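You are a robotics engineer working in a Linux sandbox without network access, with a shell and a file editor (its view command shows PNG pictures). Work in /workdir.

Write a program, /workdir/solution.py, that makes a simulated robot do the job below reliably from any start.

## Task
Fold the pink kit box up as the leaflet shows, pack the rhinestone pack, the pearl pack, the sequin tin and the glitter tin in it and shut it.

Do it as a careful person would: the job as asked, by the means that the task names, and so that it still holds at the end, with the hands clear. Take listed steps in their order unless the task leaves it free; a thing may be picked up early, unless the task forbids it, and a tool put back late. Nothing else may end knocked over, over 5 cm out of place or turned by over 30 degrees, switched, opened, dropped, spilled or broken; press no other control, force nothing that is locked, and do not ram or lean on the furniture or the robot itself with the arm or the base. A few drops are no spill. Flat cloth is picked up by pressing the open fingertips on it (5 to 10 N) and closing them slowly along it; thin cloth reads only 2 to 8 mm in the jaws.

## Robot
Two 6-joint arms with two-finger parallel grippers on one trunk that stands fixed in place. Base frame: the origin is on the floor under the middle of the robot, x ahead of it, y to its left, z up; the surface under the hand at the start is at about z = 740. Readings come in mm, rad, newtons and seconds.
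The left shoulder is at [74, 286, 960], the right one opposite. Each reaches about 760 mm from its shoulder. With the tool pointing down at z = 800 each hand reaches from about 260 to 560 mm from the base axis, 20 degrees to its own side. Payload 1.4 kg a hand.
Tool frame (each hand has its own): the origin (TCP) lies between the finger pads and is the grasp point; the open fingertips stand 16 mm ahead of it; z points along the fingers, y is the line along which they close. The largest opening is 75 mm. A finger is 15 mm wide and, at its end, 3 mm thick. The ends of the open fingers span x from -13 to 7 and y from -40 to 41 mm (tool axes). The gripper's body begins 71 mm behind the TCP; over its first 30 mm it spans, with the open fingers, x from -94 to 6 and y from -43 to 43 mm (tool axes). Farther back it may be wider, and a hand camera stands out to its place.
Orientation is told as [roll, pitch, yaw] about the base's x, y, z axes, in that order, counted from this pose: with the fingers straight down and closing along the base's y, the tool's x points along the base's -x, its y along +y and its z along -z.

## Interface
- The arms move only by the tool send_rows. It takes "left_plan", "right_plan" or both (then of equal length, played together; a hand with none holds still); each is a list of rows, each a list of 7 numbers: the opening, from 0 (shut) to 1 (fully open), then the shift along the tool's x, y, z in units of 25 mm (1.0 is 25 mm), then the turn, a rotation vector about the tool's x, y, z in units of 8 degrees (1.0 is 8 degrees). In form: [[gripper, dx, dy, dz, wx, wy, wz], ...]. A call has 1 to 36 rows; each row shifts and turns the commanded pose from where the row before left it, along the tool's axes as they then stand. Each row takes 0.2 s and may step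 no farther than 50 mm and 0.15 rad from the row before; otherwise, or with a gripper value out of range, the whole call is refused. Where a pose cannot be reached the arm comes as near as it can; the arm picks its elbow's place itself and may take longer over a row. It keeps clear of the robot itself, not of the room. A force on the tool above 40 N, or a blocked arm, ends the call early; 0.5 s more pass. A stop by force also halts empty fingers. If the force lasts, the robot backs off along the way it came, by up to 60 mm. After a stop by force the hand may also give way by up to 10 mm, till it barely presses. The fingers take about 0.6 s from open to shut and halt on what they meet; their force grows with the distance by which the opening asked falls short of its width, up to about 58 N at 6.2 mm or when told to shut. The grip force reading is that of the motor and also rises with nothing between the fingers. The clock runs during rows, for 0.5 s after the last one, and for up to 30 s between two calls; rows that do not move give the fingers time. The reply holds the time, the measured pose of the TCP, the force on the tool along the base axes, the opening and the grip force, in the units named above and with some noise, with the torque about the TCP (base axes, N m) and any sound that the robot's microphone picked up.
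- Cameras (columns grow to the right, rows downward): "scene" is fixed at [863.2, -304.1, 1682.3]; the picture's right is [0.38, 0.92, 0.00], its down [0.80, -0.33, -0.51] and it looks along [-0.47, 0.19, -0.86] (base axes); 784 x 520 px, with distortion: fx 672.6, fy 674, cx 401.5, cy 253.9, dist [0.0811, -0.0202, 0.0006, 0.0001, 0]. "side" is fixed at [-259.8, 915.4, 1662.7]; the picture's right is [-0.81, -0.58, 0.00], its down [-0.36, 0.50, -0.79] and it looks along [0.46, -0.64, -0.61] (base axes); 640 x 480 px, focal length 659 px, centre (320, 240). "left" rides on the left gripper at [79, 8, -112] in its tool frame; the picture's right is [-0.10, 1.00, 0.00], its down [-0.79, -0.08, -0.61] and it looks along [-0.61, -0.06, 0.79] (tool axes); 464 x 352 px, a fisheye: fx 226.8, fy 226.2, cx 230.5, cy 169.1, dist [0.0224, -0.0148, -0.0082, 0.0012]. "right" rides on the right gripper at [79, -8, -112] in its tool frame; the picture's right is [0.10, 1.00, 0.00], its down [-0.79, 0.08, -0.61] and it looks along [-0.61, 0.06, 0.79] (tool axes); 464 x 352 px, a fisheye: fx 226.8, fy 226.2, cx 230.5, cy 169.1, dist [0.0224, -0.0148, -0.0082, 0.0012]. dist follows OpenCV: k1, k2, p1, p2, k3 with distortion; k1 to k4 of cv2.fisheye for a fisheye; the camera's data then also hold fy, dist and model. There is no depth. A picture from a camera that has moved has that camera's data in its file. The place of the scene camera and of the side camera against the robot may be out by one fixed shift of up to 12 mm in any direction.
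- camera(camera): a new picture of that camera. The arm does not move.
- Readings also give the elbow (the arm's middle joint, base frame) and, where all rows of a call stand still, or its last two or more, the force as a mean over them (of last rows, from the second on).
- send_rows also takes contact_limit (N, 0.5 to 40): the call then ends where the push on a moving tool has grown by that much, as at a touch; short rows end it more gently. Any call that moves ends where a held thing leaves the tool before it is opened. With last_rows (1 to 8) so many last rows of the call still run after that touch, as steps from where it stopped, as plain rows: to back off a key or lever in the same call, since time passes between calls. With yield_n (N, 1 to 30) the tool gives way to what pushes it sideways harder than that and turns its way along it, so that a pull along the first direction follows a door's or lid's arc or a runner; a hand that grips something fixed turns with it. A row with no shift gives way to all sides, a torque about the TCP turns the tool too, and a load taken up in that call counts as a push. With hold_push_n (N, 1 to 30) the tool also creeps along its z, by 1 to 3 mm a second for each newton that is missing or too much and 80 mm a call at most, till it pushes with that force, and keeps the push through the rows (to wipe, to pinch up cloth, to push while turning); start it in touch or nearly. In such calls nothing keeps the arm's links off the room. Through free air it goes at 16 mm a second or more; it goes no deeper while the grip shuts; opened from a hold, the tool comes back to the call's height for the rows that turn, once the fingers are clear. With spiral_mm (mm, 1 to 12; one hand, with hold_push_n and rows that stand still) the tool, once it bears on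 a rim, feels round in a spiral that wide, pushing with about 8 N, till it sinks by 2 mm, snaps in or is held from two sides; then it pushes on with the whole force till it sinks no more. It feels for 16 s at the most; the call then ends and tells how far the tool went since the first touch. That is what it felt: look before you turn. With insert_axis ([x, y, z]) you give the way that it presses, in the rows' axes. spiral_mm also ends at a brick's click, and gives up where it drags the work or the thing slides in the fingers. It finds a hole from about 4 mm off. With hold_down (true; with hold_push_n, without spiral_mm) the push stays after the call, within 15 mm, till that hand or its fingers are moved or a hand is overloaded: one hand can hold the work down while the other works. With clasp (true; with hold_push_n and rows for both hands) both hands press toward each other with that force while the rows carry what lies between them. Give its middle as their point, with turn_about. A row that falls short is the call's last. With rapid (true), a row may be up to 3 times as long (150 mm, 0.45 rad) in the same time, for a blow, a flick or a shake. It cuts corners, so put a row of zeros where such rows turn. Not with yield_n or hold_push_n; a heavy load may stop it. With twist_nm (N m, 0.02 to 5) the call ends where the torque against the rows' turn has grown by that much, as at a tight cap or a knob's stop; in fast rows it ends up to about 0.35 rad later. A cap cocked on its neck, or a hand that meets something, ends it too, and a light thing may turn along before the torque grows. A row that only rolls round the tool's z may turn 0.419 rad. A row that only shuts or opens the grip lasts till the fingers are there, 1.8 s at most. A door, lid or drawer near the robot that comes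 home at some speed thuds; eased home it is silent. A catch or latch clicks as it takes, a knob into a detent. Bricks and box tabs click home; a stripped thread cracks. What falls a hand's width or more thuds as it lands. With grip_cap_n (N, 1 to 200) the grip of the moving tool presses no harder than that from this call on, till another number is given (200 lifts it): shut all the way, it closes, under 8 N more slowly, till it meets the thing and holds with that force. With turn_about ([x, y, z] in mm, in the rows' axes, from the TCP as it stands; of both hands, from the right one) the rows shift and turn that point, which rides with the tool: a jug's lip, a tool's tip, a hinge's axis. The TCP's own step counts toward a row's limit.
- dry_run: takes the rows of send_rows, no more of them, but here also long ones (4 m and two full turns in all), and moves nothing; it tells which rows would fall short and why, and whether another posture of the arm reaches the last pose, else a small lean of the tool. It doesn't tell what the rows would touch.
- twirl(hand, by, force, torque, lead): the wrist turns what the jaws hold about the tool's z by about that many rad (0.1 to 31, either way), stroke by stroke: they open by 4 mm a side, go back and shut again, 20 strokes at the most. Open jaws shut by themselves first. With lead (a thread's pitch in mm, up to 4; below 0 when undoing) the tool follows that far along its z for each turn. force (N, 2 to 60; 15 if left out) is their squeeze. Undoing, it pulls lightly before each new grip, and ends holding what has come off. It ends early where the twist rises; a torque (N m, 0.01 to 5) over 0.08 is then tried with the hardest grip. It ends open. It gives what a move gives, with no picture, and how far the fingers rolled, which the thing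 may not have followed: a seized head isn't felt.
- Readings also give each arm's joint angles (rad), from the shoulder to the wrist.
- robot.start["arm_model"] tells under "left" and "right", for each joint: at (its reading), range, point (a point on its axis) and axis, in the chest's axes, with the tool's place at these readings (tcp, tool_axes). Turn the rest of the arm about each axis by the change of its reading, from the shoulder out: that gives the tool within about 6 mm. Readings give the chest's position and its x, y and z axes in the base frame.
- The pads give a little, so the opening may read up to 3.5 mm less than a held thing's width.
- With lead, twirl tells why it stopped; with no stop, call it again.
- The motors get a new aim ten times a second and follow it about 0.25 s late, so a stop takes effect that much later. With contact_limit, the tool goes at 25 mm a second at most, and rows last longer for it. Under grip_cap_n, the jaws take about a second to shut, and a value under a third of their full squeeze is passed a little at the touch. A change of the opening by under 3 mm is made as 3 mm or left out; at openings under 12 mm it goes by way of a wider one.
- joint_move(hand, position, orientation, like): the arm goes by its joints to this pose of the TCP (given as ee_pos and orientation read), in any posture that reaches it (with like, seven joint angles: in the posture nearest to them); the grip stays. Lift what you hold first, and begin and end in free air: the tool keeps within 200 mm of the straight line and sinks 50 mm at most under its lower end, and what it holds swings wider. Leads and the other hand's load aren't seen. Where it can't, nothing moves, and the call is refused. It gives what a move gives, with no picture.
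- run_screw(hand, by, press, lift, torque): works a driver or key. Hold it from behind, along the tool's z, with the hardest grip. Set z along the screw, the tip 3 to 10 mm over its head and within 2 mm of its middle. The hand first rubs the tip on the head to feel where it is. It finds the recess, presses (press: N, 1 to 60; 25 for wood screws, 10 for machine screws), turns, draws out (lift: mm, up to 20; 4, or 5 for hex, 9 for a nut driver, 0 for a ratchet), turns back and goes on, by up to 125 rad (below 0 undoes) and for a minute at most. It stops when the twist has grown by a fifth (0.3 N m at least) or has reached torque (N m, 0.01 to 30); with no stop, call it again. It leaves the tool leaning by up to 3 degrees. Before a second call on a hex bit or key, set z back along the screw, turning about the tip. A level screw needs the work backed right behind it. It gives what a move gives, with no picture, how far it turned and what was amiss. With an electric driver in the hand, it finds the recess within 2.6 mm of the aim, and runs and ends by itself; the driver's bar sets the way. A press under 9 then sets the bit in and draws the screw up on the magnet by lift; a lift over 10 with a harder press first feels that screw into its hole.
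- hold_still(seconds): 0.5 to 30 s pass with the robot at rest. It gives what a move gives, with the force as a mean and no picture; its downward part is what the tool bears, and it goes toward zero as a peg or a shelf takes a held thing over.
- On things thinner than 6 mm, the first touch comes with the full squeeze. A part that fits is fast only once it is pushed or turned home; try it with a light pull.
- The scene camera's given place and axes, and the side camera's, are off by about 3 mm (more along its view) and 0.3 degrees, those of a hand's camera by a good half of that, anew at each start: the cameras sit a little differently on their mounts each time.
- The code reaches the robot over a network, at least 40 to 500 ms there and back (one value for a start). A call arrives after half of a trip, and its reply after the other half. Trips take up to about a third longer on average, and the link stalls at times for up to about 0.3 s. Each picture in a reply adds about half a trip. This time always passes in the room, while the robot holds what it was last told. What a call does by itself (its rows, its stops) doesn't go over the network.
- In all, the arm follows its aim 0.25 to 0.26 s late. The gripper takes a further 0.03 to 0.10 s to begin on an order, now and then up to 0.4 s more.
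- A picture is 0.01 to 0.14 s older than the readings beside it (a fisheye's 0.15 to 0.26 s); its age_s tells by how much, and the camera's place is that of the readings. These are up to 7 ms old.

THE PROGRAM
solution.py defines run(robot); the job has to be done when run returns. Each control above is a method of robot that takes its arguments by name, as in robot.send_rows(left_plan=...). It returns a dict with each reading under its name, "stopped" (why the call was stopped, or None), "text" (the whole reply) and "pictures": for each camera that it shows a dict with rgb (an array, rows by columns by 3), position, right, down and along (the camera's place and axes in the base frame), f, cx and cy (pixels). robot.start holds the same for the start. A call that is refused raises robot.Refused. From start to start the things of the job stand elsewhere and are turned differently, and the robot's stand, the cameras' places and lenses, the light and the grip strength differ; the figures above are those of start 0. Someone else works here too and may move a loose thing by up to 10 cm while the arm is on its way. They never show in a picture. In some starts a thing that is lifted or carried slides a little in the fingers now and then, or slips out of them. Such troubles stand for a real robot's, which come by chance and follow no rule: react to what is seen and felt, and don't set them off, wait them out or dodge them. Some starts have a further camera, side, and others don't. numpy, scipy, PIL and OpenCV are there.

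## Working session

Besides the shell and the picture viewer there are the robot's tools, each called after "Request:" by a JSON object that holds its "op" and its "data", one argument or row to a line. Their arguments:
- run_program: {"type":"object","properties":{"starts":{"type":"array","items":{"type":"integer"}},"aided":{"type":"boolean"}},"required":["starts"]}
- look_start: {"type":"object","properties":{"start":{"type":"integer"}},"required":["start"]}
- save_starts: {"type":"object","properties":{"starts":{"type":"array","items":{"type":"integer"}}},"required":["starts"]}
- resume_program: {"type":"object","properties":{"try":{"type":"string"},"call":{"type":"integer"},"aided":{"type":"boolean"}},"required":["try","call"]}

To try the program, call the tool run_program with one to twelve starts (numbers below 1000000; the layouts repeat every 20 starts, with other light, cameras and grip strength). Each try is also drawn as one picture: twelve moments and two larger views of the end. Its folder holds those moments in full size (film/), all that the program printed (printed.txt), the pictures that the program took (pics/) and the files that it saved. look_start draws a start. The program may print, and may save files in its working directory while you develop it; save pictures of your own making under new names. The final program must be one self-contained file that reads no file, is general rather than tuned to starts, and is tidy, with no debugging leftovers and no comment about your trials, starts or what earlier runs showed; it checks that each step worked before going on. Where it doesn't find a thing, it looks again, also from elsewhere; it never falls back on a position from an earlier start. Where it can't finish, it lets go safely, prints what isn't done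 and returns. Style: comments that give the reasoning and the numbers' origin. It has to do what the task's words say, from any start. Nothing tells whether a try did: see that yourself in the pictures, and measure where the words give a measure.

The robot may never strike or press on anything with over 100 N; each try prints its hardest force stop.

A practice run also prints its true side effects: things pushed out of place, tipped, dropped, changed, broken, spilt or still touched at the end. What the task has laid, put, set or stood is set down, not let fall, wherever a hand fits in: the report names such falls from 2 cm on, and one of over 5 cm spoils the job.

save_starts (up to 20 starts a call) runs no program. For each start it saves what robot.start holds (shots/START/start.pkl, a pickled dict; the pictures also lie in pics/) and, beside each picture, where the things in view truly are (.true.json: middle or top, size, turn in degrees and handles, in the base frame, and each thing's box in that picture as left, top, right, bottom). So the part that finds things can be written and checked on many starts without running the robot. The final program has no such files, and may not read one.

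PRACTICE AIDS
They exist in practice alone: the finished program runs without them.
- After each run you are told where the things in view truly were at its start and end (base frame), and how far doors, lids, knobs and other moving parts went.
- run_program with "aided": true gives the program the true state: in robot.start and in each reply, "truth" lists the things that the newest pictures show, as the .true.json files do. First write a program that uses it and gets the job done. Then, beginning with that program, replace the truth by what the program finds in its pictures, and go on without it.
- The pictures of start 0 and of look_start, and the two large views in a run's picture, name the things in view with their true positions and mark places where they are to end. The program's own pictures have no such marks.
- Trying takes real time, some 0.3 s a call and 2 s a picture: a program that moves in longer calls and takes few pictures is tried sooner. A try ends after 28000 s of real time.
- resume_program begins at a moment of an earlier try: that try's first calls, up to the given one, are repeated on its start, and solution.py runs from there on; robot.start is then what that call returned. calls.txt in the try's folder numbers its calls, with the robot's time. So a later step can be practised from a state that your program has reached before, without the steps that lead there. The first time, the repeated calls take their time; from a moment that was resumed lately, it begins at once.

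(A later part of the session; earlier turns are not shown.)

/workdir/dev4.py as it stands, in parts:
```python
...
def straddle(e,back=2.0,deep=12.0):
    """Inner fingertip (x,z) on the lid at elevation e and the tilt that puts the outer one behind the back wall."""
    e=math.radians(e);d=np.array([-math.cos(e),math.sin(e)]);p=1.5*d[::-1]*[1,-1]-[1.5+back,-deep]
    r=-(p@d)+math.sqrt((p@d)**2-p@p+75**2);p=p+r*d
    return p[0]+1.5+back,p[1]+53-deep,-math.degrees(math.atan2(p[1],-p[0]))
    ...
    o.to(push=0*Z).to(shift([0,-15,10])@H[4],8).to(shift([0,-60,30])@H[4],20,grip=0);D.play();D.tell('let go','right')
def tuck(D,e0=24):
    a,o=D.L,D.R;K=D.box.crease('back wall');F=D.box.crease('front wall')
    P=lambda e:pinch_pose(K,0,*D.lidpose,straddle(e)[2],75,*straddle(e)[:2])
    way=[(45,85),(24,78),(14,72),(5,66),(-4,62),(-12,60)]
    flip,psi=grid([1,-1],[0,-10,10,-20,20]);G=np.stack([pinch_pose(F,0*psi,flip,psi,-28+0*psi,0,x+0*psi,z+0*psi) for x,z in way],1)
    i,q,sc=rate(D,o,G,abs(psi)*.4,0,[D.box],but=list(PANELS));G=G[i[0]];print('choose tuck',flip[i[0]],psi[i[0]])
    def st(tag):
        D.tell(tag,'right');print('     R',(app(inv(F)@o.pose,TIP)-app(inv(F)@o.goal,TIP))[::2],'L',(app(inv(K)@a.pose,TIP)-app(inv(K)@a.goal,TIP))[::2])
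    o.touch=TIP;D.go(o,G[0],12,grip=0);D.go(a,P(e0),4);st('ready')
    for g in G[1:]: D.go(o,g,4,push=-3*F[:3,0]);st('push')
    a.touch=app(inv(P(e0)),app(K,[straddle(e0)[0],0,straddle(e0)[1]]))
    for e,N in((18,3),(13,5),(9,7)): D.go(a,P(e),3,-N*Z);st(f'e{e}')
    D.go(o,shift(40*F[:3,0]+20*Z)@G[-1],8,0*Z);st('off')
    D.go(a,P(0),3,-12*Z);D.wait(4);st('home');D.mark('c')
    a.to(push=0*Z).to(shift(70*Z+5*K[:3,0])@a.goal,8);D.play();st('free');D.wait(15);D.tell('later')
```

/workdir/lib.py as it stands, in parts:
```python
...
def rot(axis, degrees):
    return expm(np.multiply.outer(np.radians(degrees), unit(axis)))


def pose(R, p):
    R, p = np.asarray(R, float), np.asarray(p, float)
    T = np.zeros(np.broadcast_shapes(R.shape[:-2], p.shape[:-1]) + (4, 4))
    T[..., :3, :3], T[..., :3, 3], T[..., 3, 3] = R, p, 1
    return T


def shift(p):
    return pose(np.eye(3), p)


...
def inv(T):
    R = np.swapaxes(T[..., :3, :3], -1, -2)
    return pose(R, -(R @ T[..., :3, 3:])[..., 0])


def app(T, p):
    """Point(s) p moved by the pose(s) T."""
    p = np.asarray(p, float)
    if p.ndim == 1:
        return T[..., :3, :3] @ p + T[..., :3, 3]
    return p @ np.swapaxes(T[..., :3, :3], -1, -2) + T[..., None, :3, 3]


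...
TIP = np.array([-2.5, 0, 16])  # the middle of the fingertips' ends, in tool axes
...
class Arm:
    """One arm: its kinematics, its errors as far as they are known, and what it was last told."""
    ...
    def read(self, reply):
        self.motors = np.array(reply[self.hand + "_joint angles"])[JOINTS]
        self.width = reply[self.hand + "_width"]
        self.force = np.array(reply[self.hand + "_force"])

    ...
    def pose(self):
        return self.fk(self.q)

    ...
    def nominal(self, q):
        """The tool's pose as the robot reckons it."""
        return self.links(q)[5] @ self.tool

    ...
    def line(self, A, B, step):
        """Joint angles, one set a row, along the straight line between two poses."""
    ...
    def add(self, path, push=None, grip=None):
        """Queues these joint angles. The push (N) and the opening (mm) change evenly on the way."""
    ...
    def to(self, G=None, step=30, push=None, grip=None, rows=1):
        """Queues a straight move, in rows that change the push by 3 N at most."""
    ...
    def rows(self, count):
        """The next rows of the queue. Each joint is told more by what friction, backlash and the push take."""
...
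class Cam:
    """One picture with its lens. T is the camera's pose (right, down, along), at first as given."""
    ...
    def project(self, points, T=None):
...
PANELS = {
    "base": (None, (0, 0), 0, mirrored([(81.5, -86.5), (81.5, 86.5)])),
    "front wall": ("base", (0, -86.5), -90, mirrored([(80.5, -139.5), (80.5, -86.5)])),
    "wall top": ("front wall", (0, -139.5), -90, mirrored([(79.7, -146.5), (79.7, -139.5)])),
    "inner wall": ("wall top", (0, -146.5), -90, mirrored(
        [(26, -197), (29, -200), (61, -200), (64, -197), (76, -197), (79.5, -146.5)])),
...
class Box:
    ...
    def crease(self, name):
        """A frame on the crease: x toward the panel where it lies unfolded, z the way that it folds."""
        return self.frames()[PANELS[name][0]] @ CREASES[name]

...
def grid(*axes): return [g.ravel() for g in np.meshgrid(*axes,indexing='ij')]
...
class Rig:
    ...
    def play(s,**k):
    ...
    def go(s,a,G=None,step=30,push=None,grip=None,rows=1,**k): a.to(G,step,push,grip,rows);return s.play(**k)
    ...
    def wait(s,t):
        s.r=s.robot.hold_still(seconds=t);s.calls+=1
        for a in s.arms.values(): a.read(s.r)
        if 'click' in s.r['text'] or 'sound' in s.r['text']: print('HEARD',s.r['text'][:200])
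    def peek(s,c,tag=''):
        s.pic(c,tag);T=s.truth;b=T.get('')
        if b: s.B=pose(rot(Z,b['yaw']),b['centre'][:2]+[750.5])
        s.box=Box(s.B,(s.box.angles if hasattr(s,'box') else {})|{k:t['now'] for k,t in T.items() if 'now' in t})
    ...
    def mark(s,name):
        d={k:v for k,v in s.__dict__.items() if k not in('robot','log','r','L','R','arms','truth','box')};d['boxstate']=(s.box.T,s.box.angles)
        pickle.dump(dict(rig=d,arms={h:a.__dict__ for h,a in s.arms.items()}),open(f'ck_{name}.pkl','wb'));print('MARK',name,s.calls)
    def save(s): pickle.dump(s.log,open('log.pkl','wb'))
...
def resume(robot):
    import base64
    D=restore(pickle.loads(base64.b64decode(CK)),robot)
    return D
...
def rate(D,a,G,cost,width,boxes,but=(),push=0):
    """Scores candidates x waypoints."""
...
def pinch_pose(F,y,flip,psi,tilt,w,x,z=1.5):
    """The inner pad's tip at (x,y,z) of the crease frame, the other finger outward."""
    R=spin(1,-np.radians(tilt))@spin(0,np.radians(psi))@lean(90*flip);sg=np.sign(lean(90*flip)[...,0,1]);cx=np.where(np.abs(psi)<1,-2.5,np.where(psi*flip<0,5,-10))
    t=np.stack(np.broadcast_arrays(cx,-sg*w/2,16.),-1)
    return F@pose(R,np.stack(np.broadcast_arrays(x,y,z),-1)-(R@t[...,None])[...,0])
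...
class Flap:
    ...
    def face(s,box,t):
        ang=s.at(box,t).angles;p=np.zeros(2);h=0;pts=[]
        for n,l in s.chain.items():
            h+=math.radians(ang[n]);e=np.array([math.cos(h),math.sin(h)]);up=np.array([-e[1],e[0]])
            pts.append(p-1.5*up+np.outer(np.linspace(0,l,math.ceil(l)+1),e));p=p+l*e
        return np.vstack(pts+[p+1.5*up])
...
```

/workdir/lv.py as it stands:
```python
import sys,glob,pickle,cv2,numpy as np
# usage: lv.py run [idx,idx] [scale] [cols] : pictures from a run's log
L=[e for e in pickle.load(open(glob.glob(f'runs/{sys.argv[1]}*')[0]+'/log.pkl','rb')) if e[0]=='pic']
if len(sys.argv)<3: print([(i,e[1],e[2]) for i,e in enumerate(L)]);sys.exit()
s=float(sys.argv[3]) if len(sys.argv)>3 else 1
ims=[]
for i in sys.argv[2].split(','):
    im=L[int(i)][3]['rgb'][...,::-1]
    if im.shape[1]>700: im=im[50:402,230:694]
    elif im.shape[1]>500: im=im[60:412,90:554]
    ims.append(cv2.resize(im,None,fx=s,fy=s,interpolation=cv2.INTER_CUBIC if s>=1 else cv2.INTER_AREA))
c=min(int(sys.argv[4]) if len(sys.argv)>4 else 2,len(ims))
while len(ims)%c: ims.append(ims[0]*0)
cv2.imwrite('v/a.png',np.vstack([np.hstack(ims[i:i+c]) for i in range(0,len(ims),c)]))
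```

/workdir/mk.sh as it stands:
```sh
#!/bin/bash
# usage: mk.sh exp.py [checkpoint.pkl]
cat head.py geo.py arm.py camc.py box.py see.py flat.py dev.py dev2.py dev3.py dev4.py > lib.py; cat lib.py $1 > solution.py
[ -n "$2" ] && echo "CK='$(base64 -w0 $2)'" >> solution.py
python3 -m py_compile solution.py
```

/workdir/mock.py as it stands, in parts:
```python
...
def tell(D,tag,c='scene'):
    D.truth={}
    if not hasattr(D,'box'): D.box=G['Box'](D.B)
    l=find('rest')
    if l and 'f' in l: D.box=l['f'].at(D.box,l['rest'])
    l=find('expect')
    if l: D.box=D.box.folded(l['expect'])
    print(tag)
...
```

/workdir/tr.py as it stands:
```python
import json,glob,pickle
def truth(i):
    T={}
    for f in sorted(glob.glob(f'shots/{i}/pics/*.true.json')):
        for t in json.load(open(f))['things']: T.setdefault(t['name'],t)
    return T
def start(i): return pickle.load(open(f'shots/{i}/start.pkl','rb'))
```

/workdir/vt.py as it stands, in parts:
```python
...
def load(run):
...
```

Request:
{"op": "resume_program", "data": {
  "try": "035_start10",
  "call": 437,
  "aided": true
}}

```text
start 10: the program ran to its end; ended at 1397 s after 244 calls; force stops 0; side effects: kit box flap is still touched; picture: runs/044_start10/film.png
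truly, at the start (base frame, mm): pink kit box middle [385.0, 65.0, 750.0], turned -1.0 degrees; rhinestone pack middle [365.0, -179.0, 758.0], turned 112.0 degrees; pink kit box inside top [385.0, 67.0, 752.0], turned -1.0 degrees; pearl pack middle [265.0, -118.0, 758.0], turned -83.0 degrees; sequin tin middle [279.0, -210.0, 758.0], turned -78.0 degrees; glitter tin middle [260.0, -299.0, 758.0], turned 15.0 degrees; pink kit box left side middle [277.0, 67.0, 750.0], turned to -0.0 degrees (shut 90.0, open 0.0); pink kit box left front ear middle [275.0, -46.0, 750.0], turned to -0.0 degrees (shut 90.0, open 0.0); pink kit box front wall middle [383.0, -48.0, 750.0], turned to -0.0 degrees (shut 90.0, open 0.0); teal project board middle [385.0, 67.0, 744.0], turned -91.0 degrees; pink kit box wall top middle [383.0, -78.0, 750.0], turned to -0.0 degrees (shut 90.0, open 0.0); pink kit box left back ear middle [278.0, 179.0, 750.0], turned to 0.0 degrees (shut 90.0, open 0.0); pink kit box inner wall middle [382.0, -107.0, 750.0], turned to -0.0 degrees (shut 90.0, open 0.0); pink kit box back wall middle [386.0, 179.0, 750.0], turned to -0.0 degrees (shut 90.0, open 0.0); pink kit box right side middle [493.0, 64.0, 750.0], turned to -0.0 degrees (shut 90.0, open 0.0); pink kit box right front ear middle [491.0, -49.0, 750.0], turned to -0.0 degrees (shut 90.0, open 0.0)
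truly, at the end (base frame, mm): pink kit box middle [407.0, 63.0, 750.0], turned -1.0 degrees; rhinestone pack middle [365.0, -179.0, 758.0], turned 112.0 degrees; pearl pack middle [244.0, -118.0, 758.0], turned -88.0 degrees; sequin tin middle [279.0, -210.0, 758.0], turned -78.0 degrees; glitter tin middle [260.0, -299.0, 758.0], turned 15.0 degrees; pink kit box lid flap middle [404.0, -31.0, 822.0], turned to 1.0 degrees (shut 90.0, open 0.0); pink kit box wall top middle [405.0, -20.0, 804.0], turned to 85.3 degrees (shut 90.0, open 0.0); pink kit box front wall middle [405.0, -23.0, 777.0], turned to 89.5 degrees (shut 90.0, open 0.0); pink kit box inner wall middle [405.0, -16.0, 778.0], turned to 93.9 degrees (shut 90.0, open 0.0); pink kit box lid middle [407.0, 71.0, 812.0], turned to 87.0 degrees (shut 90.0, open 0.0); pink kit box back wall middle [409.0, 151.0, 777.0], turned to 87.2 degrees (shut 90.0, open 0.0); pink kit box left back ear middle [356.0, 148.0, 777.0], turned to 89.5 degrees (shut 90.0, open 0.0); pink kit box right back ear middle [461.0, 146.0, 777.0], turned to 89.5 degrees (shut 90.0, open 0.0); pink kit box left lid wing middle [329.0, 68.0, 792.0], turned to 87.8 degrees (shut 90.0, open 0.0); pink kit box right lid wing middle [484.0, 64.0, 792.0], turned to 89.6 degrees (shut 90.0, open 0.0); pink kit box left side middle [325.0, 65.0, 777.0], turned to 89.2 degrees (shut 90.0, open 0.0)
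truly, parts that move: pink kit box left side turns from 90 (shut) to 0 (open) degrees: -0 at the start, -0 to 89.9 on the way, 89.2 at the end; pink kit box left front ear turns from 90 (shut) to 0 (open) degrees: -0 at the start, -0 to 89.6 on the way, 89.6 at the end; pink kit box front wall turns from 90 (shut) to 0 (open) degrees: -0 at the start, -0 to 89.7 on the way, 89.5 at the end; pink kit box wall top turns from 90 (shut) to 0 (open) degrees: -0 at the start, -0 to 85.4 on the way, 85.3 at the end; pink kit box left back ear turns from 90 (shut) to 0 (open) degrees: 0 at the start, 0 to 92.6 on the way, 89.5 at the end; pink kit box inner wall turns from 90 (shut) to 0 (open) degrees: -0 at the start, -0 to 99.4 on the way, 93.9 at the end; pink kit box back wall turns from 90 (shut) to 0 (open) degrees: -0 at the start, -0.4 to 90.5 on the way, 87.2 at the end; pink kit box right side turns from 90 (shut) to 0 (open) degrees: -0 at the start, -0 to 88.8 on the way, 88.8 at the end
2 settle [ 0.6 -0.2  0.1] [ 0.5 -1.6  2. ] [0.72 [-2.8  1. ] -0.5] is 151.2 aim 152 d 35 w 17 N 19 -> 90.0 drift -1
wings (402 85 0) llw=85.5 lf=60.3 rlw=90.0 lbe=91.7 rbe=90.0 ls=89.2 rs=88.8
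MARK a 636
   resync None [0.4 1.1 0.8]
tilted (403 78 0) tilt 12 wt=81.0 iw=99.4 fw=89.6 ls=89.2 lf=60.3 rs=88.8 llw=85.5 lbe=91.7 rbe=90.0
choose sweep (np.int64(1), np.int64(-20)) 87.9622290288737
down (406 75 0) tilt 2 wt=81.5 lf=60.3 iw=97.7 fw=89.5 l=8.5 llw=85.5 rlw=90.0 ls=89.2 rs=88.8
held (406 74 0) wt=84.4 l=45.7 iw=94.8 fw=89.5 llw=85.8 bw=90.5 rlw=90.0 lf=59.8 lbe=91.7 rbe=90.1
straddle (406 74 0) wt=85.3 iw=93.9 fw=89.7 bw=90.5 l=51.1 lbe=91.7 rbe=90.1 lf=59.8 llw=86.9 rlw=90.0
let go (406 73 0) bw=90.5 l=50.4 wt=85.4 lbe=91.7 rbe=90.1 fw=89.5 iw=93.8 lf=59.8 llw=86.8 rlw=90.0
MARK b 653
choose tuck -1 0
ready (407 66 -1) bw=90.5 l=58.3 lf=59.8 wt=85.4 lbe=91.7 rbe=90.1 fw=89.5 iw=93.8 llw=87.1 rlw=90.0
     R [-0.1  2.4] L [1.8 3.8]
push (407 66 -1) lf=59.8 wt=85.4 bw=90.5 l=58.3 fw=89.5 iw=93.8 lbe=91.7 rbe=90.1 llw=87.1 rlw=90.0
     R [-11.7   4.7] L [1.8 3.8]
push (407 66 -1) lf=61.1 wt=85.3 bw=90.5 l=58.2 fw=89.5 iw=93.8 lbe=91.7 rbe=90.1 llw=87.1 rlw=90.0
     R [-11.1   6.2] L [1.8 3.8]
push (407 66 -1) wt=85.3 lf=72.1 bw=90.5 l=57.9 iw=93.8 fw=89.5 lbe=91.7 rbe=90.1 llw=87.1 rlw=90.0
     R [-6.9  4.8] L [2.  3.6]
push (407 66 -1) wt=85.3 lf=84.2 iw=93.9 fw=89.5 bw=90.5 l=57.8 lbe=91.7 rbe=90.1 llw=87.1 rlw=90.0
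     R [-5.   2.6] L [2.  3.6]
push (408 66 -1) wt=85.3 lf=93.4 iw=93.9 fw=89.5 bw=90.5 l=57.6 lbe=91.7 lfe=89.6 rbe=90.1 llw=87.1
     R [-3.2  1.4] L [1.9 4.3]
e18 (408 65 -1) wt=85.3 lf=98.9 iw=93.9 fw=89.5 bw=90.5 l=61.1 lbe=91.7 lfe=89.6 rbe=90.1 rlw=90.0
     R [-3.   1.2] L [4.  5.2]
e13 (408 65 0) wt=85.3 lf=97.4 iw=93.9 fw=89.5 bw=90.5 l=62.7 lfe=89.6 lbe=91.7 rbe=90.2 llw=87.2
     R [-0.4 -3.1] L [4.9 8.3]
e9 (408 65 0) wt=85.3 lf=95.6 iw=93.9 fw=89.5 l=64.6 bw=90.5 lfe=89.6 lbe=91.7 rbe=90.2 llw=87.3
     R [ 2.3 -6.6] L [ 6.4 10.8]
off (407 63 -1) lf=30.4 wt=85.3 bw=89.1 l=76.3 fw=89.5 lbe=91.7 iw=93.9 rbe=90.2 llw=87.5
     R [ 5.7 -7.4] L [3.6 1.9]
home (407 63 -1) lf=-26.0 bw=87.6 wt=85.3 l=92.2 lbe=89.6 rbe=89.6 fw=89.5 iw=93.9 llw=87.9
     R [ 7.8 -7.4] L [ 6.6 -2.9]
MARK c 677
free (407 63 -1) wt=85.3 fw=89.5 iw=93.9 l=87.2 bw=87.2 lbe=89.5 rbe=89.5 llw=87.9 rlw=89.6
     R [ 6.9 -6. ] L [3.7 0.1]
later (407 63 -1) lf=1.0 wt=85.3 fw=89.5 iw=93.9 l=87.0 bw=87.2 lbe=89.5 rbe=89.5 llw=87.8 rlw=89.6 ls=89.2
MARK end 681
```

```bash
cd /workdir && grep -v '^  choose' runs/044_start10/printed.txt | head -12 | cut -c1-200; grep 'choose l' runs/044_start10/printed.txt | sed 's/settle.*\] \[0/[0/' | cut -c1-170; python3 lv.py 044 | tr ')' '\n' | tail -22 | tr '\n' ' '
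```

```text
   resync None [ 0.9  2.4 -0. ]
   resync None [0. 0. 0.]
start (353 74 1) lf=100.6 llw=1.0 lbe=92.1 rbe=90.3 ls=89.6
dragged (396 91 0) ls=89.9 wt=82.0 iw=97.2 fw=89.5 lbe=92.1 lf=61.0 rs=88.8 rbe=90.3
left lid wing
[0.60 [-0.8  0.6] -5.2] 0 5 10 c 9.1 | 5 v 3 v 4 v 2 v 4 v 3 v 2 is 80.3 aim 89 d 20 w 30 N -0 -> 45.9 drift -4
settle [ 0.4 -1.8  2.3] [ 0.4 -0.5 -1. ] [0.63 [-2.   0.6] -3.4] is 135.0 aim 152 d 35 w 18 N 22 -> 79.8 drift 0
right lid wing
wings (402 85 0) llw=85.5 lf=60.3 rlw=90.0 lbe=91.7 rbe=90.0 ls=89.2 rs=88.8
MARK a 636
   resync None [0.4 1.1 0.8]
tilted (403 78 0) tilt 12 wt=81.0 iw=99.4 fw=89.6 ls=89.2 lf=60.3 rs=88.8 llw=85.5 lbe=91.7 rbe=90.0
  choose l -10 1 0 17 [0.92 [-2.8 -1. ] +2.4] 0 7 20 c 9.1 | 19 17 13 11 is 24.8 aim 28 d 14 w 50 N 22 -> 9.4 drift 2
  choose l -10 -1 0 36 [0.59 [-1.5  0.9] +3.0] 0 0 2 13 c 12.2 | 13 11 9 v 3 v 8 7 6 v 10 is 49.9 aim 61 d 14 w 38 N 22 -> 26.2 drift -3
  choose l -10 -1 0 36 [0.58 [0.6 0.5] -6.6] 0 0 12 c 9.1 | 9 v 7 2 v 8 4 v 1 v 6 v 15 is 64.8 aim 82 d 20 w 36 N 22 -> 36.1 drift -6
  choose l -10 -1 0 36 settle [-0.5 -1.7  2.1] [-0.5 -0.8  0.7] STOP stopped in row 4 (left hand): the held thing left the tool; the commanded p []
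  choose l -10 -1 0 32    resync None [ 0.9 -0.8  1.3]
  choose l -10 -1 0 32 [0.63 [-1.7  1. ] +0.3] is 140.9 aim 152 d 58 w 35 N 22 -> 83.8 drift -0
  choose l -10 -1 0 32 [0.64 [-2.   1.2] +0.5] is 143.9 aim 152 d 58 w 35 N 22 -> 85.8 drift 0
  choose l 25 -1 -12 17 [0.79 [-1.1 -1. ] -1.6] 12 c 3.0 | 10 8 6 is 20.1 aim 21 d 14 w 56 N 22 -> 6.5 drift 1
  choose l -5 1 24 24 [0.74 [-3.1  0.7] +3.5] 10 c 3.0 | 9 7 0 v 0 is 8.0 aim 30 d 14 w 53 N 22 -> 8.0 drift -3
  choose l -5 1 24 24 [0.77 [-3.5  0.8] +2.6] 13 c 3.0 | 12 9 6 4 v 7 3 is 43.6 aim 44 d 14 w 53 N 22 -> 21.8 drift -2
  choose l -5 1 24 24 [0.75 [-2.4  0.2] -7.9] 11 c 3.0 | 6 v 5 v 5 v 3 v 2 is 60.2 aim 59 d 20 w 48 N 22 -> 33.0 drift -1
  choose l 10 -1 0 24 [0.92 [-2.6  0.7] -8.4] 8 7 5 5 4 4 c 18.3 | v 1 v 0 is 79.0 aim 48 d 20 w 35 N 22 -> 45.1 drift -1
  choose l -5 1 12 32 [0.72 [-2.8  1. ] -0.5] is 151.2 aim 152 d 35 w 17 N 19 -> 90.0 drift -1
, (41, 'left', 'above' , (42, 'left', 'look' , (43, 'scene', 'wings' , (44, 'scene', 'tilted' , (45, 'scene', 'down' , (46, 'right', 'held' , (47, 'right', 'straddle' , (48, 'right', 'let go' , (49, 'right', 'ready' , (50, 'right', 'push' , (51, 'right', 'push' , (52, 'right', 'push' , (53, 'right', 'push' , (54, 'right', 'push' , (55, 'right', 'e18' , (56, 'right', 'e13' , (57, 'right', 'e9' , (58, 'right', 'off' , (59, 'right', 'home' , (60, 'right', 'free' , (61, 'scene', 'later' ] 
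```

```bash
cd /workdir && python3 lv.py 044 49,52,54,57,58,61 0.8 3
```

```text
(no output)
```

View /workdir/v/a.png

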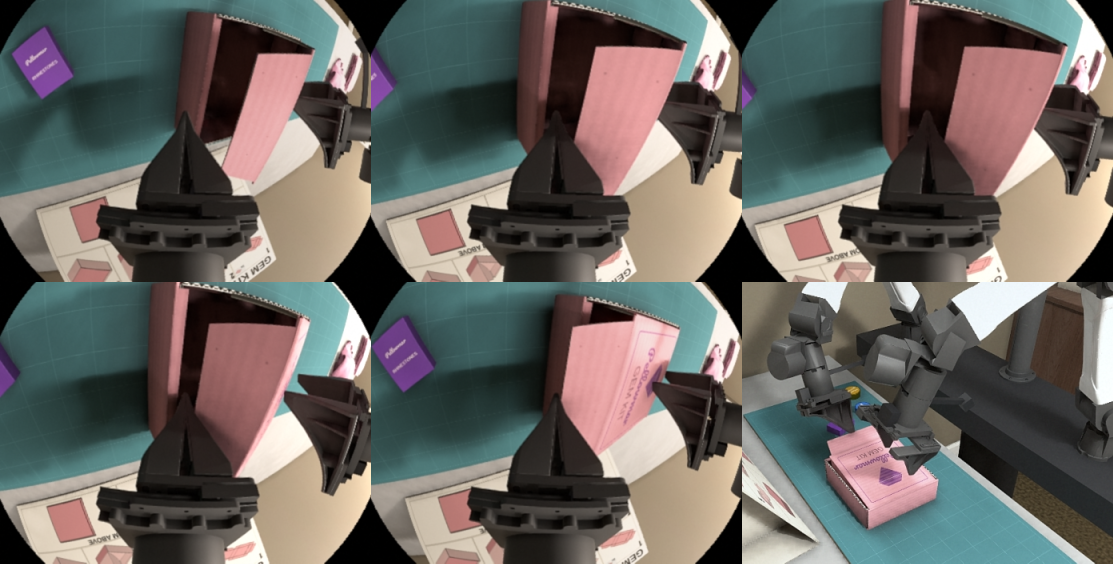

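```bash
cd /workdir
python3 - <<'E'
s=open('dev4.py').read()
s=s[:s.index('def tuck(')]+'''def flap_point(e,g,s=27):
    """In the front wall's frame: the middle of the shut fingertips when they touch the flap's outer face."""
    e,h=math.radians(e),math.radians(e-g)
    return -173+163.5*math.cos(e)+s*math.cos(h)-1.5*math.sin(h)+2.5,53+163.5*math.sin(e)+s*math.sin(h)+1.5*math.cos(h)-1.5
def tuck(D,e0=32,top=110):
    a,o=D.L,D.R;K=D.box.crease('back wall');F=D.box.crease('front wall');g0=D.box.angles['lid flap']
    P=lambda e:pinch_pose(K,0,*D.lidpose,straddle(e)[2],75,*straddle(e)[:2])
    way=[np.add(flap_point(e0,g0),[28,25])]+[flap_point(e0,g) for g in np.linspace(g0-15,top,6)]+[flap_point(e,top) for e in(26,20,16,12)]
    flip,psi=grid([1,-1],[0,-10,10,-20,20]);G=np.stack([pinch_pose(F,0*psi,flip,psi,-35+0*psi,0,x+0*psi,z+0*psi) for x,z in way],1)
    i,q,sc=rate(D,o,G,abs(psi)*.4,0,[D.box],but=list(PANELS));G=G[i[0]];print('choose tuck',flip[i[0]],psi[i[0]])
    def st(tag):
        D.peek('right');A=D.box.angles;print(tag,D.box.T[:2,3],'bw %.0f lid %.0f flap %.0f'%(A['back wall'],A['lid'],A['lid flap']),'R',(app(inv(F)@o.pose,TIP)-app(inv(F)@o.goal,TIP))[::2],'L',(app(inv(K)@a.pose,TIP)-app(inv(K)@a.goal,TIP))[::2])
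    a.touch=app(inv(P(e0)),app(K,[straddle(e0)[0],0,straddle(e0)[1]]))
    o.touch=TIP;o.to(shift([0,-30,40])@o.goal,12,grip=0);D.go(o,G[0],12);D.go(a,P(e0),4,-2*Z);st('ready');D.go(o,G[1],6);st('near')
    for g,n in zip(G[2:7],(0,1.5,2.5,3.5,4)): D.go(o,g,4,push=-n*F[:3,0]);st('push')
    for e,g in zip((26,20,16,12),G[7:]): a.to(P(e),4,-4*Z,rows=5);o.to(g,4,rows=5);D.play();st(f'e{e}')
    D.go(o,shift(50*F[:3,0]+15*Z)@G[-1],8,0*Z);st('off')
    D.go(a,P(0),3,-12*Z);D.wait(6);st('home');D.mark('c')
    a.to(push=0*Z).to(shift(70*Z+5*K[:3,0])@a.goal,8);D.play();st('free');D.wait(25);D.tell('later')
'''
open('dev4.py','w').write(s)
E
cat > e21.py <<'E'
def run(robot):
    D=resume(robot)
    try: tuck(D)
    except Failed as e: print('NOTE',e)
    finally: D.mark('end');D.save()
E
./mk.sh e21.py runs/044_start10/ck_b.pkl && W=100 python3 mock.py | tail -22
```

```text
mock ok
choose tuck -1 0
```

Request:
{"op": "resume_program", "data": {
  "try": "044_start10",
  "call": 653,
  "aided": true
}}

```text
start 10: the program ran to its end; ended at 1414 s after 32 calls; force stops 0; side effects: none; picture: runs/045_start10/film.png
truly, at the start (base frame, mm): pink kit box middle [385.0, 65.0, 750.0], turned -1.0 degrees; rhinestone pack middle [365.0, -179.0, 758.0], turned 112.0 degrees; pink kit box inside top [385.0, 67.0, 752.0], turned -1.0 degrees; pearl pack middle [265.0, -118.0, 758.0], turned -83.0 degrees; sequin tin middle [279.0, -210.0, 758.0], turned -78.0 degrees; glitter tin middle [260.0, -299.0, 758.0], turned 15.0 degrees; pink kit box left side middle [277.0, 67.0, 750.0], turned to -0.0 degrees (shut 90.0, open 0.0); pink kit box left front ear middle [275.0, -46.0, 750.0], turned to -0.0 degrees (shut 90.0, open 0.0); pink kit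 box front wall middle [383.0, -48.0, 750.0], turned to -0.0 degrees (shut 90.0, open 0.0); teal project board middle [385.0, 67.0, 744.0], turned -91.0 degrees; pink kit box wall top middle [383.0, -78.0, 750.0], turned to -0.0 degrees (shut 90.0, open 0.0); pink kit box left back ear middle [278.0, 179.0, 750.0], turned to 0.0 degrees (shut 90.0, open 0.0); pink kit box inner wall middle [382.0, -107.0, 750.0], turned to -0.0 degrees (shut 90.0, open 0.0); pink kit box back wall middle [386.0, 179.0, 750.0], turned to -0.0 degrees (shut 90.0, open 0.0); pink kit box right side middle [493.0, 64.0, 750.0], turned to -0.0 degrees (shut 90.0, open 0.0); pink kit box right front ear middle [491.0, -49.0, 750.0], turned to -0.0 degrees (shut 90.0, open 0.0)
truly, at the end (base frame, mm): pink kit box middle [406.0, 70.0, 750.0], turned 0.0 degrees; rhinestone pack middle [365.0, -179.0, 758.0], turned 112.0 degrees; pink kit box inside top [406.0, 72.0, 752.0], turned 0.0 degrees; pearl pack middle [244.0, -118.0, 758.0], turned -88.0 degrees; sequin tin middle [279.0, -210.0, 758.0], turned -78.0 degrees; glitter tin middle [260.0, -299.0, 758.0], turned 15.0 degrees; pink kit box wall top middle [406.0, -14.0, 804.0], turned to 85.3 degrees (shut 90.0, open 0.0); pink kit box front wall middle [406.0, -17.0, 777.0], turned to 89.5 degrees (shut 90.0, open 0.0); pink kit box inner wall middle [406.0, -10.0, 778.0], turned to 93.9 degrees (shut 90.0, open 0.0); pink kit box lid flap middle [406.0, -5.0, 775.0], turned to 85.5 degrees (shut 90.0, open 0.0); pink kit box lid middle [406.0, 77.0, 800.0], turned to 94.3 degrees (shut 90.0, open 0.0); pink kit box back wall middle [407.0, 157.0, 777.0], turned to 88.0 degrees (shut 90.0, open 0.0); pink kit box left back ear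 middle [355.0, 153.0, 777.0], turned to 90.0 degrees (shut 90.0, open 0.0); pink kit box right back ear middle [459.0, 153.0, 777.0], turned to 90.0 degrees (shut 90.0, open 0.0); pink kit box left lid wing middle [329.0, 75.0, 779.0], turned to 88.1 degrees (shut 90.0, open 0.0); pink kit box right lid wing middle [483.0, 73.0, 779.0], turned to 89.6 degrees (shut 90.0, open 0.0)
truly, parts that move: pink kit box left side turns from 90 (shut) to 0 (open) degrees: -0 at the start, -0 to 89.9 on the way, 89 at the end; pink kit box left front ear turns from 90 (shut) to 0 (open) degrees: -0 at the start, -0 to -0 on the way, -0 at the end; pink kit box front wall turns from 90 (shut) to 0 (open) degrees: -0 at the start, -0 to 89.7 on the way, 89.5 at the end; pink kit box wall top turns from 90 (shut) to 0 (open) degrees: -0 at the start, -0 to 85.4 on the way, 85.3 at the end; pink kit box left back ear turns from 90 (shut) to 0 (open) degrees: 0 at the start, 0 to 92.1 on the way, 90 at the end; pink kit box inner wall turns from 90 (shut) to 0 (open) degrees: -0 at the start, -0 to 99.4 on the way, 93.9 at the end; pink kit box back wall turns from 90 (shut) to 0 (open) degrees: -0 at the start, -0.4 to 90.5 on the way, 88 at the end; pink kit box right side turns from 90 (shut) to 0 (open) degrees: -0 at the start, -0 to 88.8 on the way, 88.8 at the end
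choose tuck -1 0
ready [407.  69.] bw 90 lid 54 flap 60 R [ 0.3 -0.3] L [ 3.  -0.1]
near [407.  69.] bw 90 lid 54 flap 61 R [ 0.2 -1.1] L [ 3.  -0.1]
push [407.  69.] bw 90 lid 55 flap 67 R [-0.2  0.4] L [ 3.8 -0.7]
push [407.  69.] bw 90 lid 55 flap 76 R [-0.7  1.7] L [ 3.9 -0.8]
push [407.  69.] bw 90 lid 55 flap 88 R [-2.2  0.9] L [ 3.9 -0.8]
push [407.  69.] bw 90 lid 55 flap 106 R [-6.3  2.5] L [ 3.9 -0.8]
push [407.  69.] bw 90 lid 55 flap 113 R [-5.7  4.8] L [ 3.9 -0.8]
e26 [407.  69.] bw 86 lid 66 flap 111 R [-7.   3.2] L [ 7.6 -2.2]
e20 [407.  69.] bw 86 lid 73 flap 109 R [-5.8  2.8] L [ 9.3 -2.6]
e16 [406.  70.] bw 86 lid 77 flap 109 R [-5.7  3.1] L [ 8.7 -1.7]
e12 [406.  70.] bw 87 lid 81 flap 110 R [-5.3  1.2] L [ 9.1 -2.9]
off [406.  70.] bw 87 lid 81 flap 92 R [-0.1  0.1] L [ 9.4 -3. ]
home [406.  70.] bw 88 lid 94 flap 86 R [0.2 0.1] L [10.8 -4.7]
MARK c 681
free [406.  70.] bw 88 lid 94 flap 86 R [ 0.5 -0.3] L [3.5 0.4]
later (406 70 0) wt=85.3 fw=89.5 iw=93.9 lf=85.5 l=94.3 bw=88.0 lbe=90.0 rbe=90.0 llw=88.1 rlw=89.6
MARK end 685
```

```bash
cd /workdir
cat > b2.py <<'E'
from tr import *
import numpy as np
for i in range(20):
    T=truth(i);b=T['pink kit box'];bd=T['teal project board'];c=np.array(b['centre'][:2]);y=np.radians(b['yaw']);R=np.array([[np.cos(y),-np.sin(y)],[np.sin(y),np.cos(y)]])
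    o=(np.array(bd['centre'][:2])-c)@R
    it=[(T[n]['centre'][:2]-c)@R for n in('rhinestone pack','pearl pack','sequin tin','glitter tin') if n in T]
    lf=[(k,np.round((np.array(t['centre'][:2])-c)@R)) for k,t in T.items() if 'leaf' in k or 'sheet' in k or 'instr' in k]
    print(i,c.round(),round(b['yaw']),'board',o.round(),round((bd['yaw']-b['yaw'])%180-90),' '.join('(%d,%d)'%tuple(p) for p in it),lf and lf[0][1],'side' in start(i)['pictures'])
print(sorted({k for i in range(20) for k in truth(i) if 'kit box' not in k}))
E
python3 b2.py
python3 - <<'E'
import cv2,numpy as np,glob
ims=[cv2.imread(f'/workdir/shots/{i}/pics/000_scene.png') for i in(4,7,12,13,8,19)]
cv2.imwrite('/workdir/v/a.png',np.vstack([np.hstack([cv2.resize(x[40:460,120:720],None,fx=.8,fy=.8,interpolation=cv2.INTER_AREA) for x in ims[k:k+3]]) for k in(0,3)]))
E
```

```text
0 [410. 119.] 3 board [-38. -59.] -2 (-106,-399) (29,-433) (-91,-259) (-103,-509) [] True
1 [434. 218.] -1 board [-0.  2.] 0 (-116,-403) (-14,-391) (122,-283) (-24,-232) [] True
2 [435.  95.] 1 board [0. 2.] 0 (-6,-274) (154,-345) (131,-205) (77,-428) [] True
3 [329. 206.] 1 board [0. 2.] 0 (-41,-333) (144,-312) (34,-250) (65,-445) [] True
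4 [312. 225.] 45 board [-0.  1.] 0 (148,-244) (150,-355) (-96,-446) (77,-445) [] True
5 [430. 196.] 0 board [0. 2.] 0 (-13,-442) (135,-279) (71,-431) (-139,-306) [] True
6 [440. 167.] 0 board [0. 1.] 0 (156,-311) (35,-260) (142,-204) (-140,-203) [] True
7 [339.  39.] 0 board [0. 2.] 0 (-61,-317) (16,-329) (117,-214) (-12,-429) [] True
8 [379. 113.] -8 board [  8. -51.] 9 (22,-262) (222,-422) (125,-490) (-78,-368) [] True
9 [380. 204.] 0 board [0. 1.] 0 (-125,-293) (67,-415) (-124,-376) (-6,-374) [] True
10 [385.  65.] -1 board [-0.  2.] 0 (-15,-244) (-116,-185) (-101,-276) (-118,-366) [] True
11 [324. 164.] 0 board [0. 1.] 0 (-115,-287) (-80,-391) (141,-224) (-128,-198) [] True
12 [326.  94.] 0 board [0. 2.] 0 (-8,-437) (-114,-357) (132,-195) (77,-295) [] True
13 [482.  85.] -1 board [-0.  2.] 0 (20,-455) (126,-414) (-122,-191) (145,-288) [] True
14 [322. 184.] 0 board [0. 2.] 0 (-56,-435) (30,-341) (-60,-330) (158,-335) [] True
15 [384. 194.] 0 board [0. 1.] 0 (80,-455) (-42,-413) (132,-211) (-100,-289) [] True
16 [446. 139.] -3 board [-19. -40.] 3 (-99,-282) (114,-258) (29,-241) (-116,-186) [] True
17 [430.  88.] 0 board [0. 2.] 0 (-13,-297) (-38,-455) (84,-291) (-135,-383) [] True
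18 [393. 225.] -7 board [ -2. -81.] 8 (-87,-374) (168,-430) (-36,-522) (123,-231) [] True
19 [422. 193.] 0 board [0. 1.] 0 (-44,-443) (59,-411) (-22,-268) (-132,-343) [] True
['glitter tin', 'pearl pack', 'rhinestone pack', 'sequin tin', 'teal project board']
```

View /workdir/v/a.png

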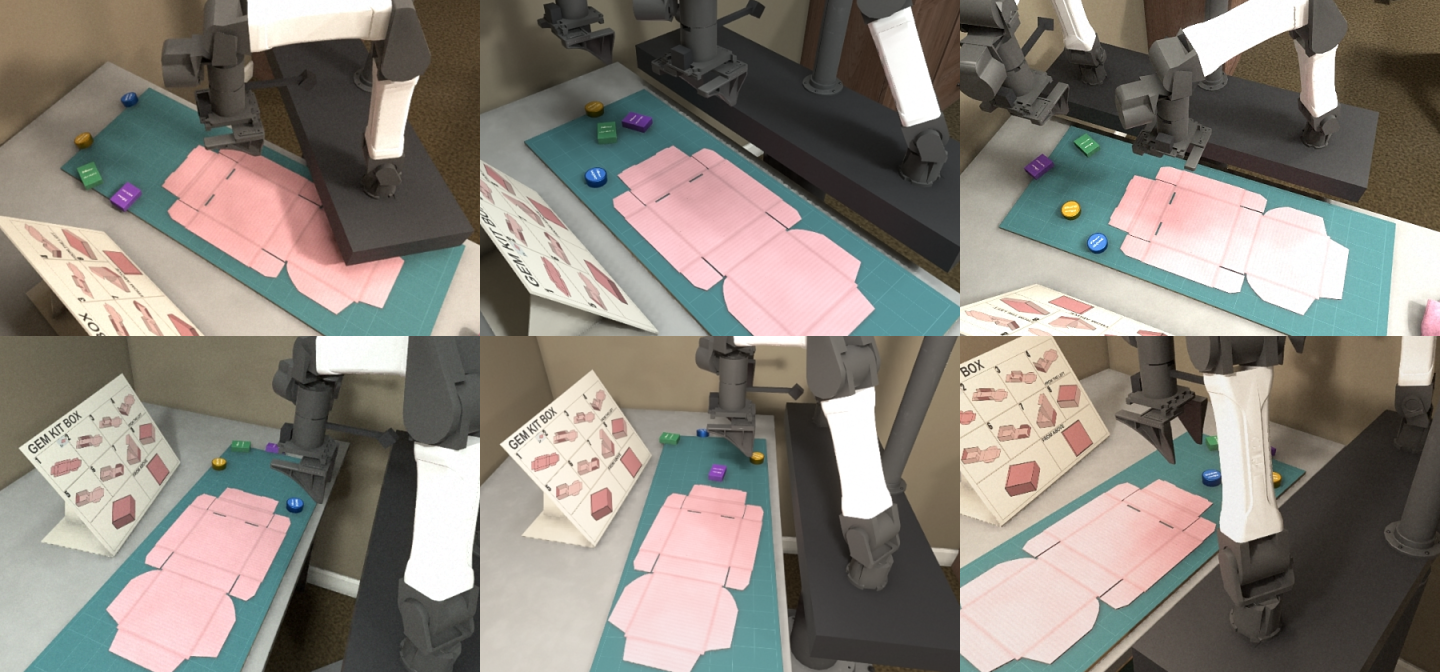

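```bash
cd /workdir && cat > b3.py <<'E'
import sys;exec(open('lib.py').read())
from tr import *
ims=[]
for i in map(int,sys.argv[1].split(',')):
    T=truth(i);bd=T['teal project board'];B=pose(rot(Z,(bd['yaw']+180)%180-90),bd['centre'][:2]+[740]);c=Cam(start(i)['pictures'][sys.argv[2]])
    u,v=np.meshgrid(np.arange(-220,420,2.5),np.arange(520,-560,-2.5));p=c.project(app(B,np.stack([u,v,0*u],-1).reshape(-1,3))).reshape(u.shape+(2,)).astype('f4')
    im=cv2.remap(c.rgb[...,::-1].copy(),p,None,cv2.INTER_LINEAR)
    for uu in(170,200,250): cv2.line(im,(int((uu+220)/2.5),0),(int((uu+220)/2.5),999),(255,0,0),1)
    for vv in(-200,0,200): cv2.line(im,(150,int((520-vv)/2.5)),(999,int((520-vv)/2.5)),(255,0,0),1)
    cv2.putText(im,str(i),(5,20),0,.7,(0,255,255),2);ims.append(im)
cv2.imwrite('v/a.png',np.vstack([np.hstack(ims[k:k+5]) for k in range(0,len(ims),5)]))
E
python3 b3.py 0,4,8,16,18,3,7,11,13,14 scene
```

```text
(no output)
```

View /workdir/v/a.png

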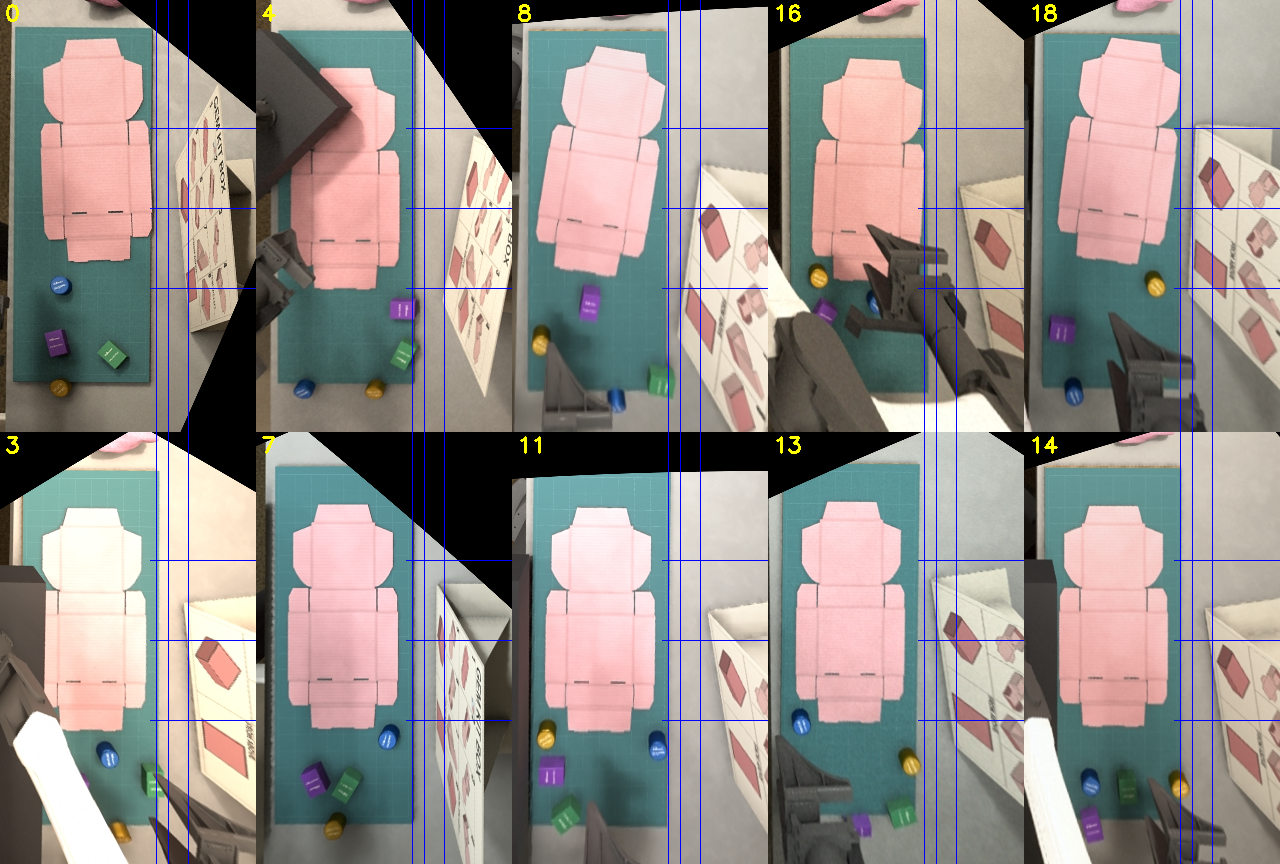

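```bash
cd /workdir && cat > b4.py <<'E'
import sys;exec(open('lib.py').read())
from tr import *
ims=[]
for i in(0,3,7,10,13,17):
  for h in('left','right'):
    s=start(i);c=Cam(s['pictures'][h]);a=Arm(s,h);T=a.nominal(a.motors);w=a.width
    im=cv2.resize(c.rgb[...,::-1],None,fx=3,fy=3,interpolation=cv2.INTER_CUBIC)
    P=np.array([[x,sg*(w/2+d),z] for sg in(1,-1) for x,d,z in((5,0,16),(5,3,16),(-10,0,16),(-10,3,16),(5,0,0),(5,0,-20),(5,0,-40))])
    p=c.project(app(T,P))
    for q in p: cv2.circle(im,tuple(np.int32((q+.5)*3*16-8)),24,(0,255,255),-1,cv2.LINE_AA,4)
    ims.append(np.hstack([im[int(3*p[k,1])-50:int(3*p[k,1])+130,int(3*p[k,0])-80:int(3*p[k,0])+80] for k in(7,0)]))
    if i==0: print(h,p[[0,7]],(inv(T)@c.T)[:3,3])
cv2.imwrite('v/a.png',np.vstack([np.hstack(ims[k:k+4]) for k in range(0,len(ims),4)]))
E
python3 b4.py
```

```text
left [[287.1 135.1]
 [175.4 144.2]] [  79.8    7.7 -113.2]
right [[287.2 143.1]
 [175.7 133.4]] [  79.1   -8.3 -113.8]
```

View /workdir/v/a.png

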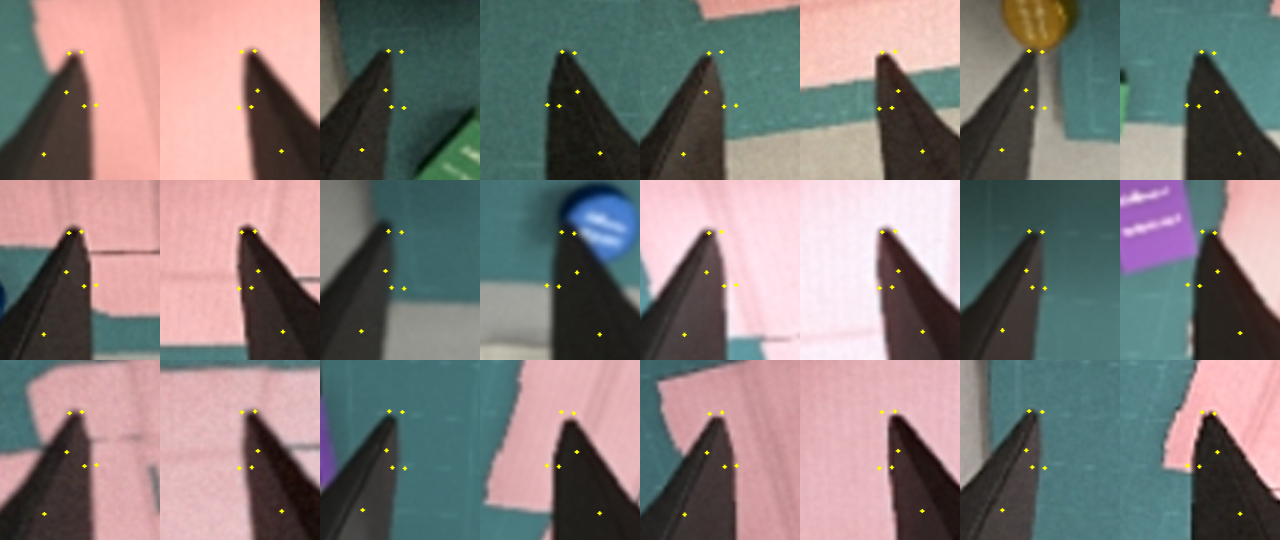

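```bash
cd /workdir && cat > b5.py <<'E'
import sys;exec(open('lib.py').read())
from tr import *
N=['rhinestone pack','pearl pack','sequin tin','glitter tin'];rows=[];S={n:[] for n in N+['board','table']}
for i in range(20):
  T=truth(i);s=start(i);row=[]
  for cam in('scene','side','right'):
    c=Cam(s['pictures'][cam]);hsv=cv2.cvtColor(c.rgb.astype('f4')/255,cv2.COLOR_RGB2HSV)
    seen={t['name']:t for t in json.load(open(f'shots/{i}/pics/000_{cam}.true.json'))['things']}
    for n in N:
        if n in seen and cam!='right':
            p=c.project(np.array(T[n]['centre'])+[0,0,5])[0].astype(int);h=hsv[max(0,p[1]-12):p[1]+13,max(0,p[0]-12):p[0]+13].reshape(-1,3)
            lo,hi={N[0]:(250,320),N[1]:(90,158),N[2]:(198,245),N[3]:(20,70)}[n];h=h[(h[:,0]>lo)&(h[:,0]<hi)&(h[:,1]>.3)]
            if len(h)>80: S[n].append(np.median(h,0))
        if cam=='right' and i in(0,3,6,10,12,16):
            p=c.project(np.array(T[n]['centre']))[0].astype(int) if n in T else(0,0);im=np.pad(c.rgb,((200,200),(200,200),(0,0)));p=np.clip(p,-150,500)
            row.append(cv2.resize(im[p[1]+160:p[1]+240,p[0]+160:p[0]+240,::-1],(160,160),interpolation=cv2.INTER_CUBIC))
    if cam!='right':
        h=hsv.reshape(-1,3);h=h[(h[:,0]>155)&(h[:,0]<205)&(h[:,1]>.2)&(h[:,2]>.15)];S['board'].append(np.median(h,0))
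  if row: rows.append(np.hstack(row))
np.set_printoptions(precision=2)
for n,v in S.items():
    if v: print(n,len(v),np.min(v,0),np.median(v,0),np.max(v,0))
cv2.imwrite('v/a.png',np.vstack([np.hstack(rows[k:k+2]) for k in(0,2,4)]));print(truth(0)['sequin tin'],truth(0)['pearl pack'],truth(0)['glitter tin'],truth(0)['rhinestone pack'])
E
python3 b5.py
```

```text
rhinestone pack 35 [266.36   0.48   0.32] [274.94   0.53   0.53] [292.17   0.58   0.75]
pearl pack 29 [124.09   0.37   0.26] [137.73   0.44   0.54] [152.2    0.5    0.64]
sequin tin 34 [212.92   0.55   0.34] [214.97   0.64   0.55] [217.5    0.74   0.9 ]
glitter tin 36 [36.75  0.58  0.31] [42.22  0.69  0.65] [46.34  0.82  0.95]
board 40 [164.29   0.29   0.38] [180.     0.36   0.57] [192.8    0.46   0.72]
{'name': 'sequin tin', 'centre': [332.0, -145.0, 758.0], 'size': [45.0, 45.0, 18.0], 'yaw': 22.0, 'tilt': 0, 'foot_top_z': [749.0, 767.0], 'box': [107, 110, 137, 141]} {'name': 'pearl pack', 'centre': [462.0, -312.0, 758.0], 'size': [42.0, 60.0, 18.0], 'yaw': 48.0, 'tilt': 0, 'foot_top_z': [749.0, 767.0], 'box': [69, 172, 92, 202]} {'name': 'glitter tin', 'centre': [333.0, -395.0, 755.0], 'size': [45.0, 45.0, 18.0], 'yaw': -139.0, 'tilt': 16, 'foot_top_z': [737.0, 772.0], 'box': [23, 129, 42, 153]} {'name': 'rhinestone pack', 'centre': [325.0, -286.0, 758.0], 'size': [42.0, 60.0, 18.0], 'yaw': 16.0, 'tilt': 0, 'foot_top_z': [749.0, 767.0], 'box': [44, 114, 80, 149]}
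```

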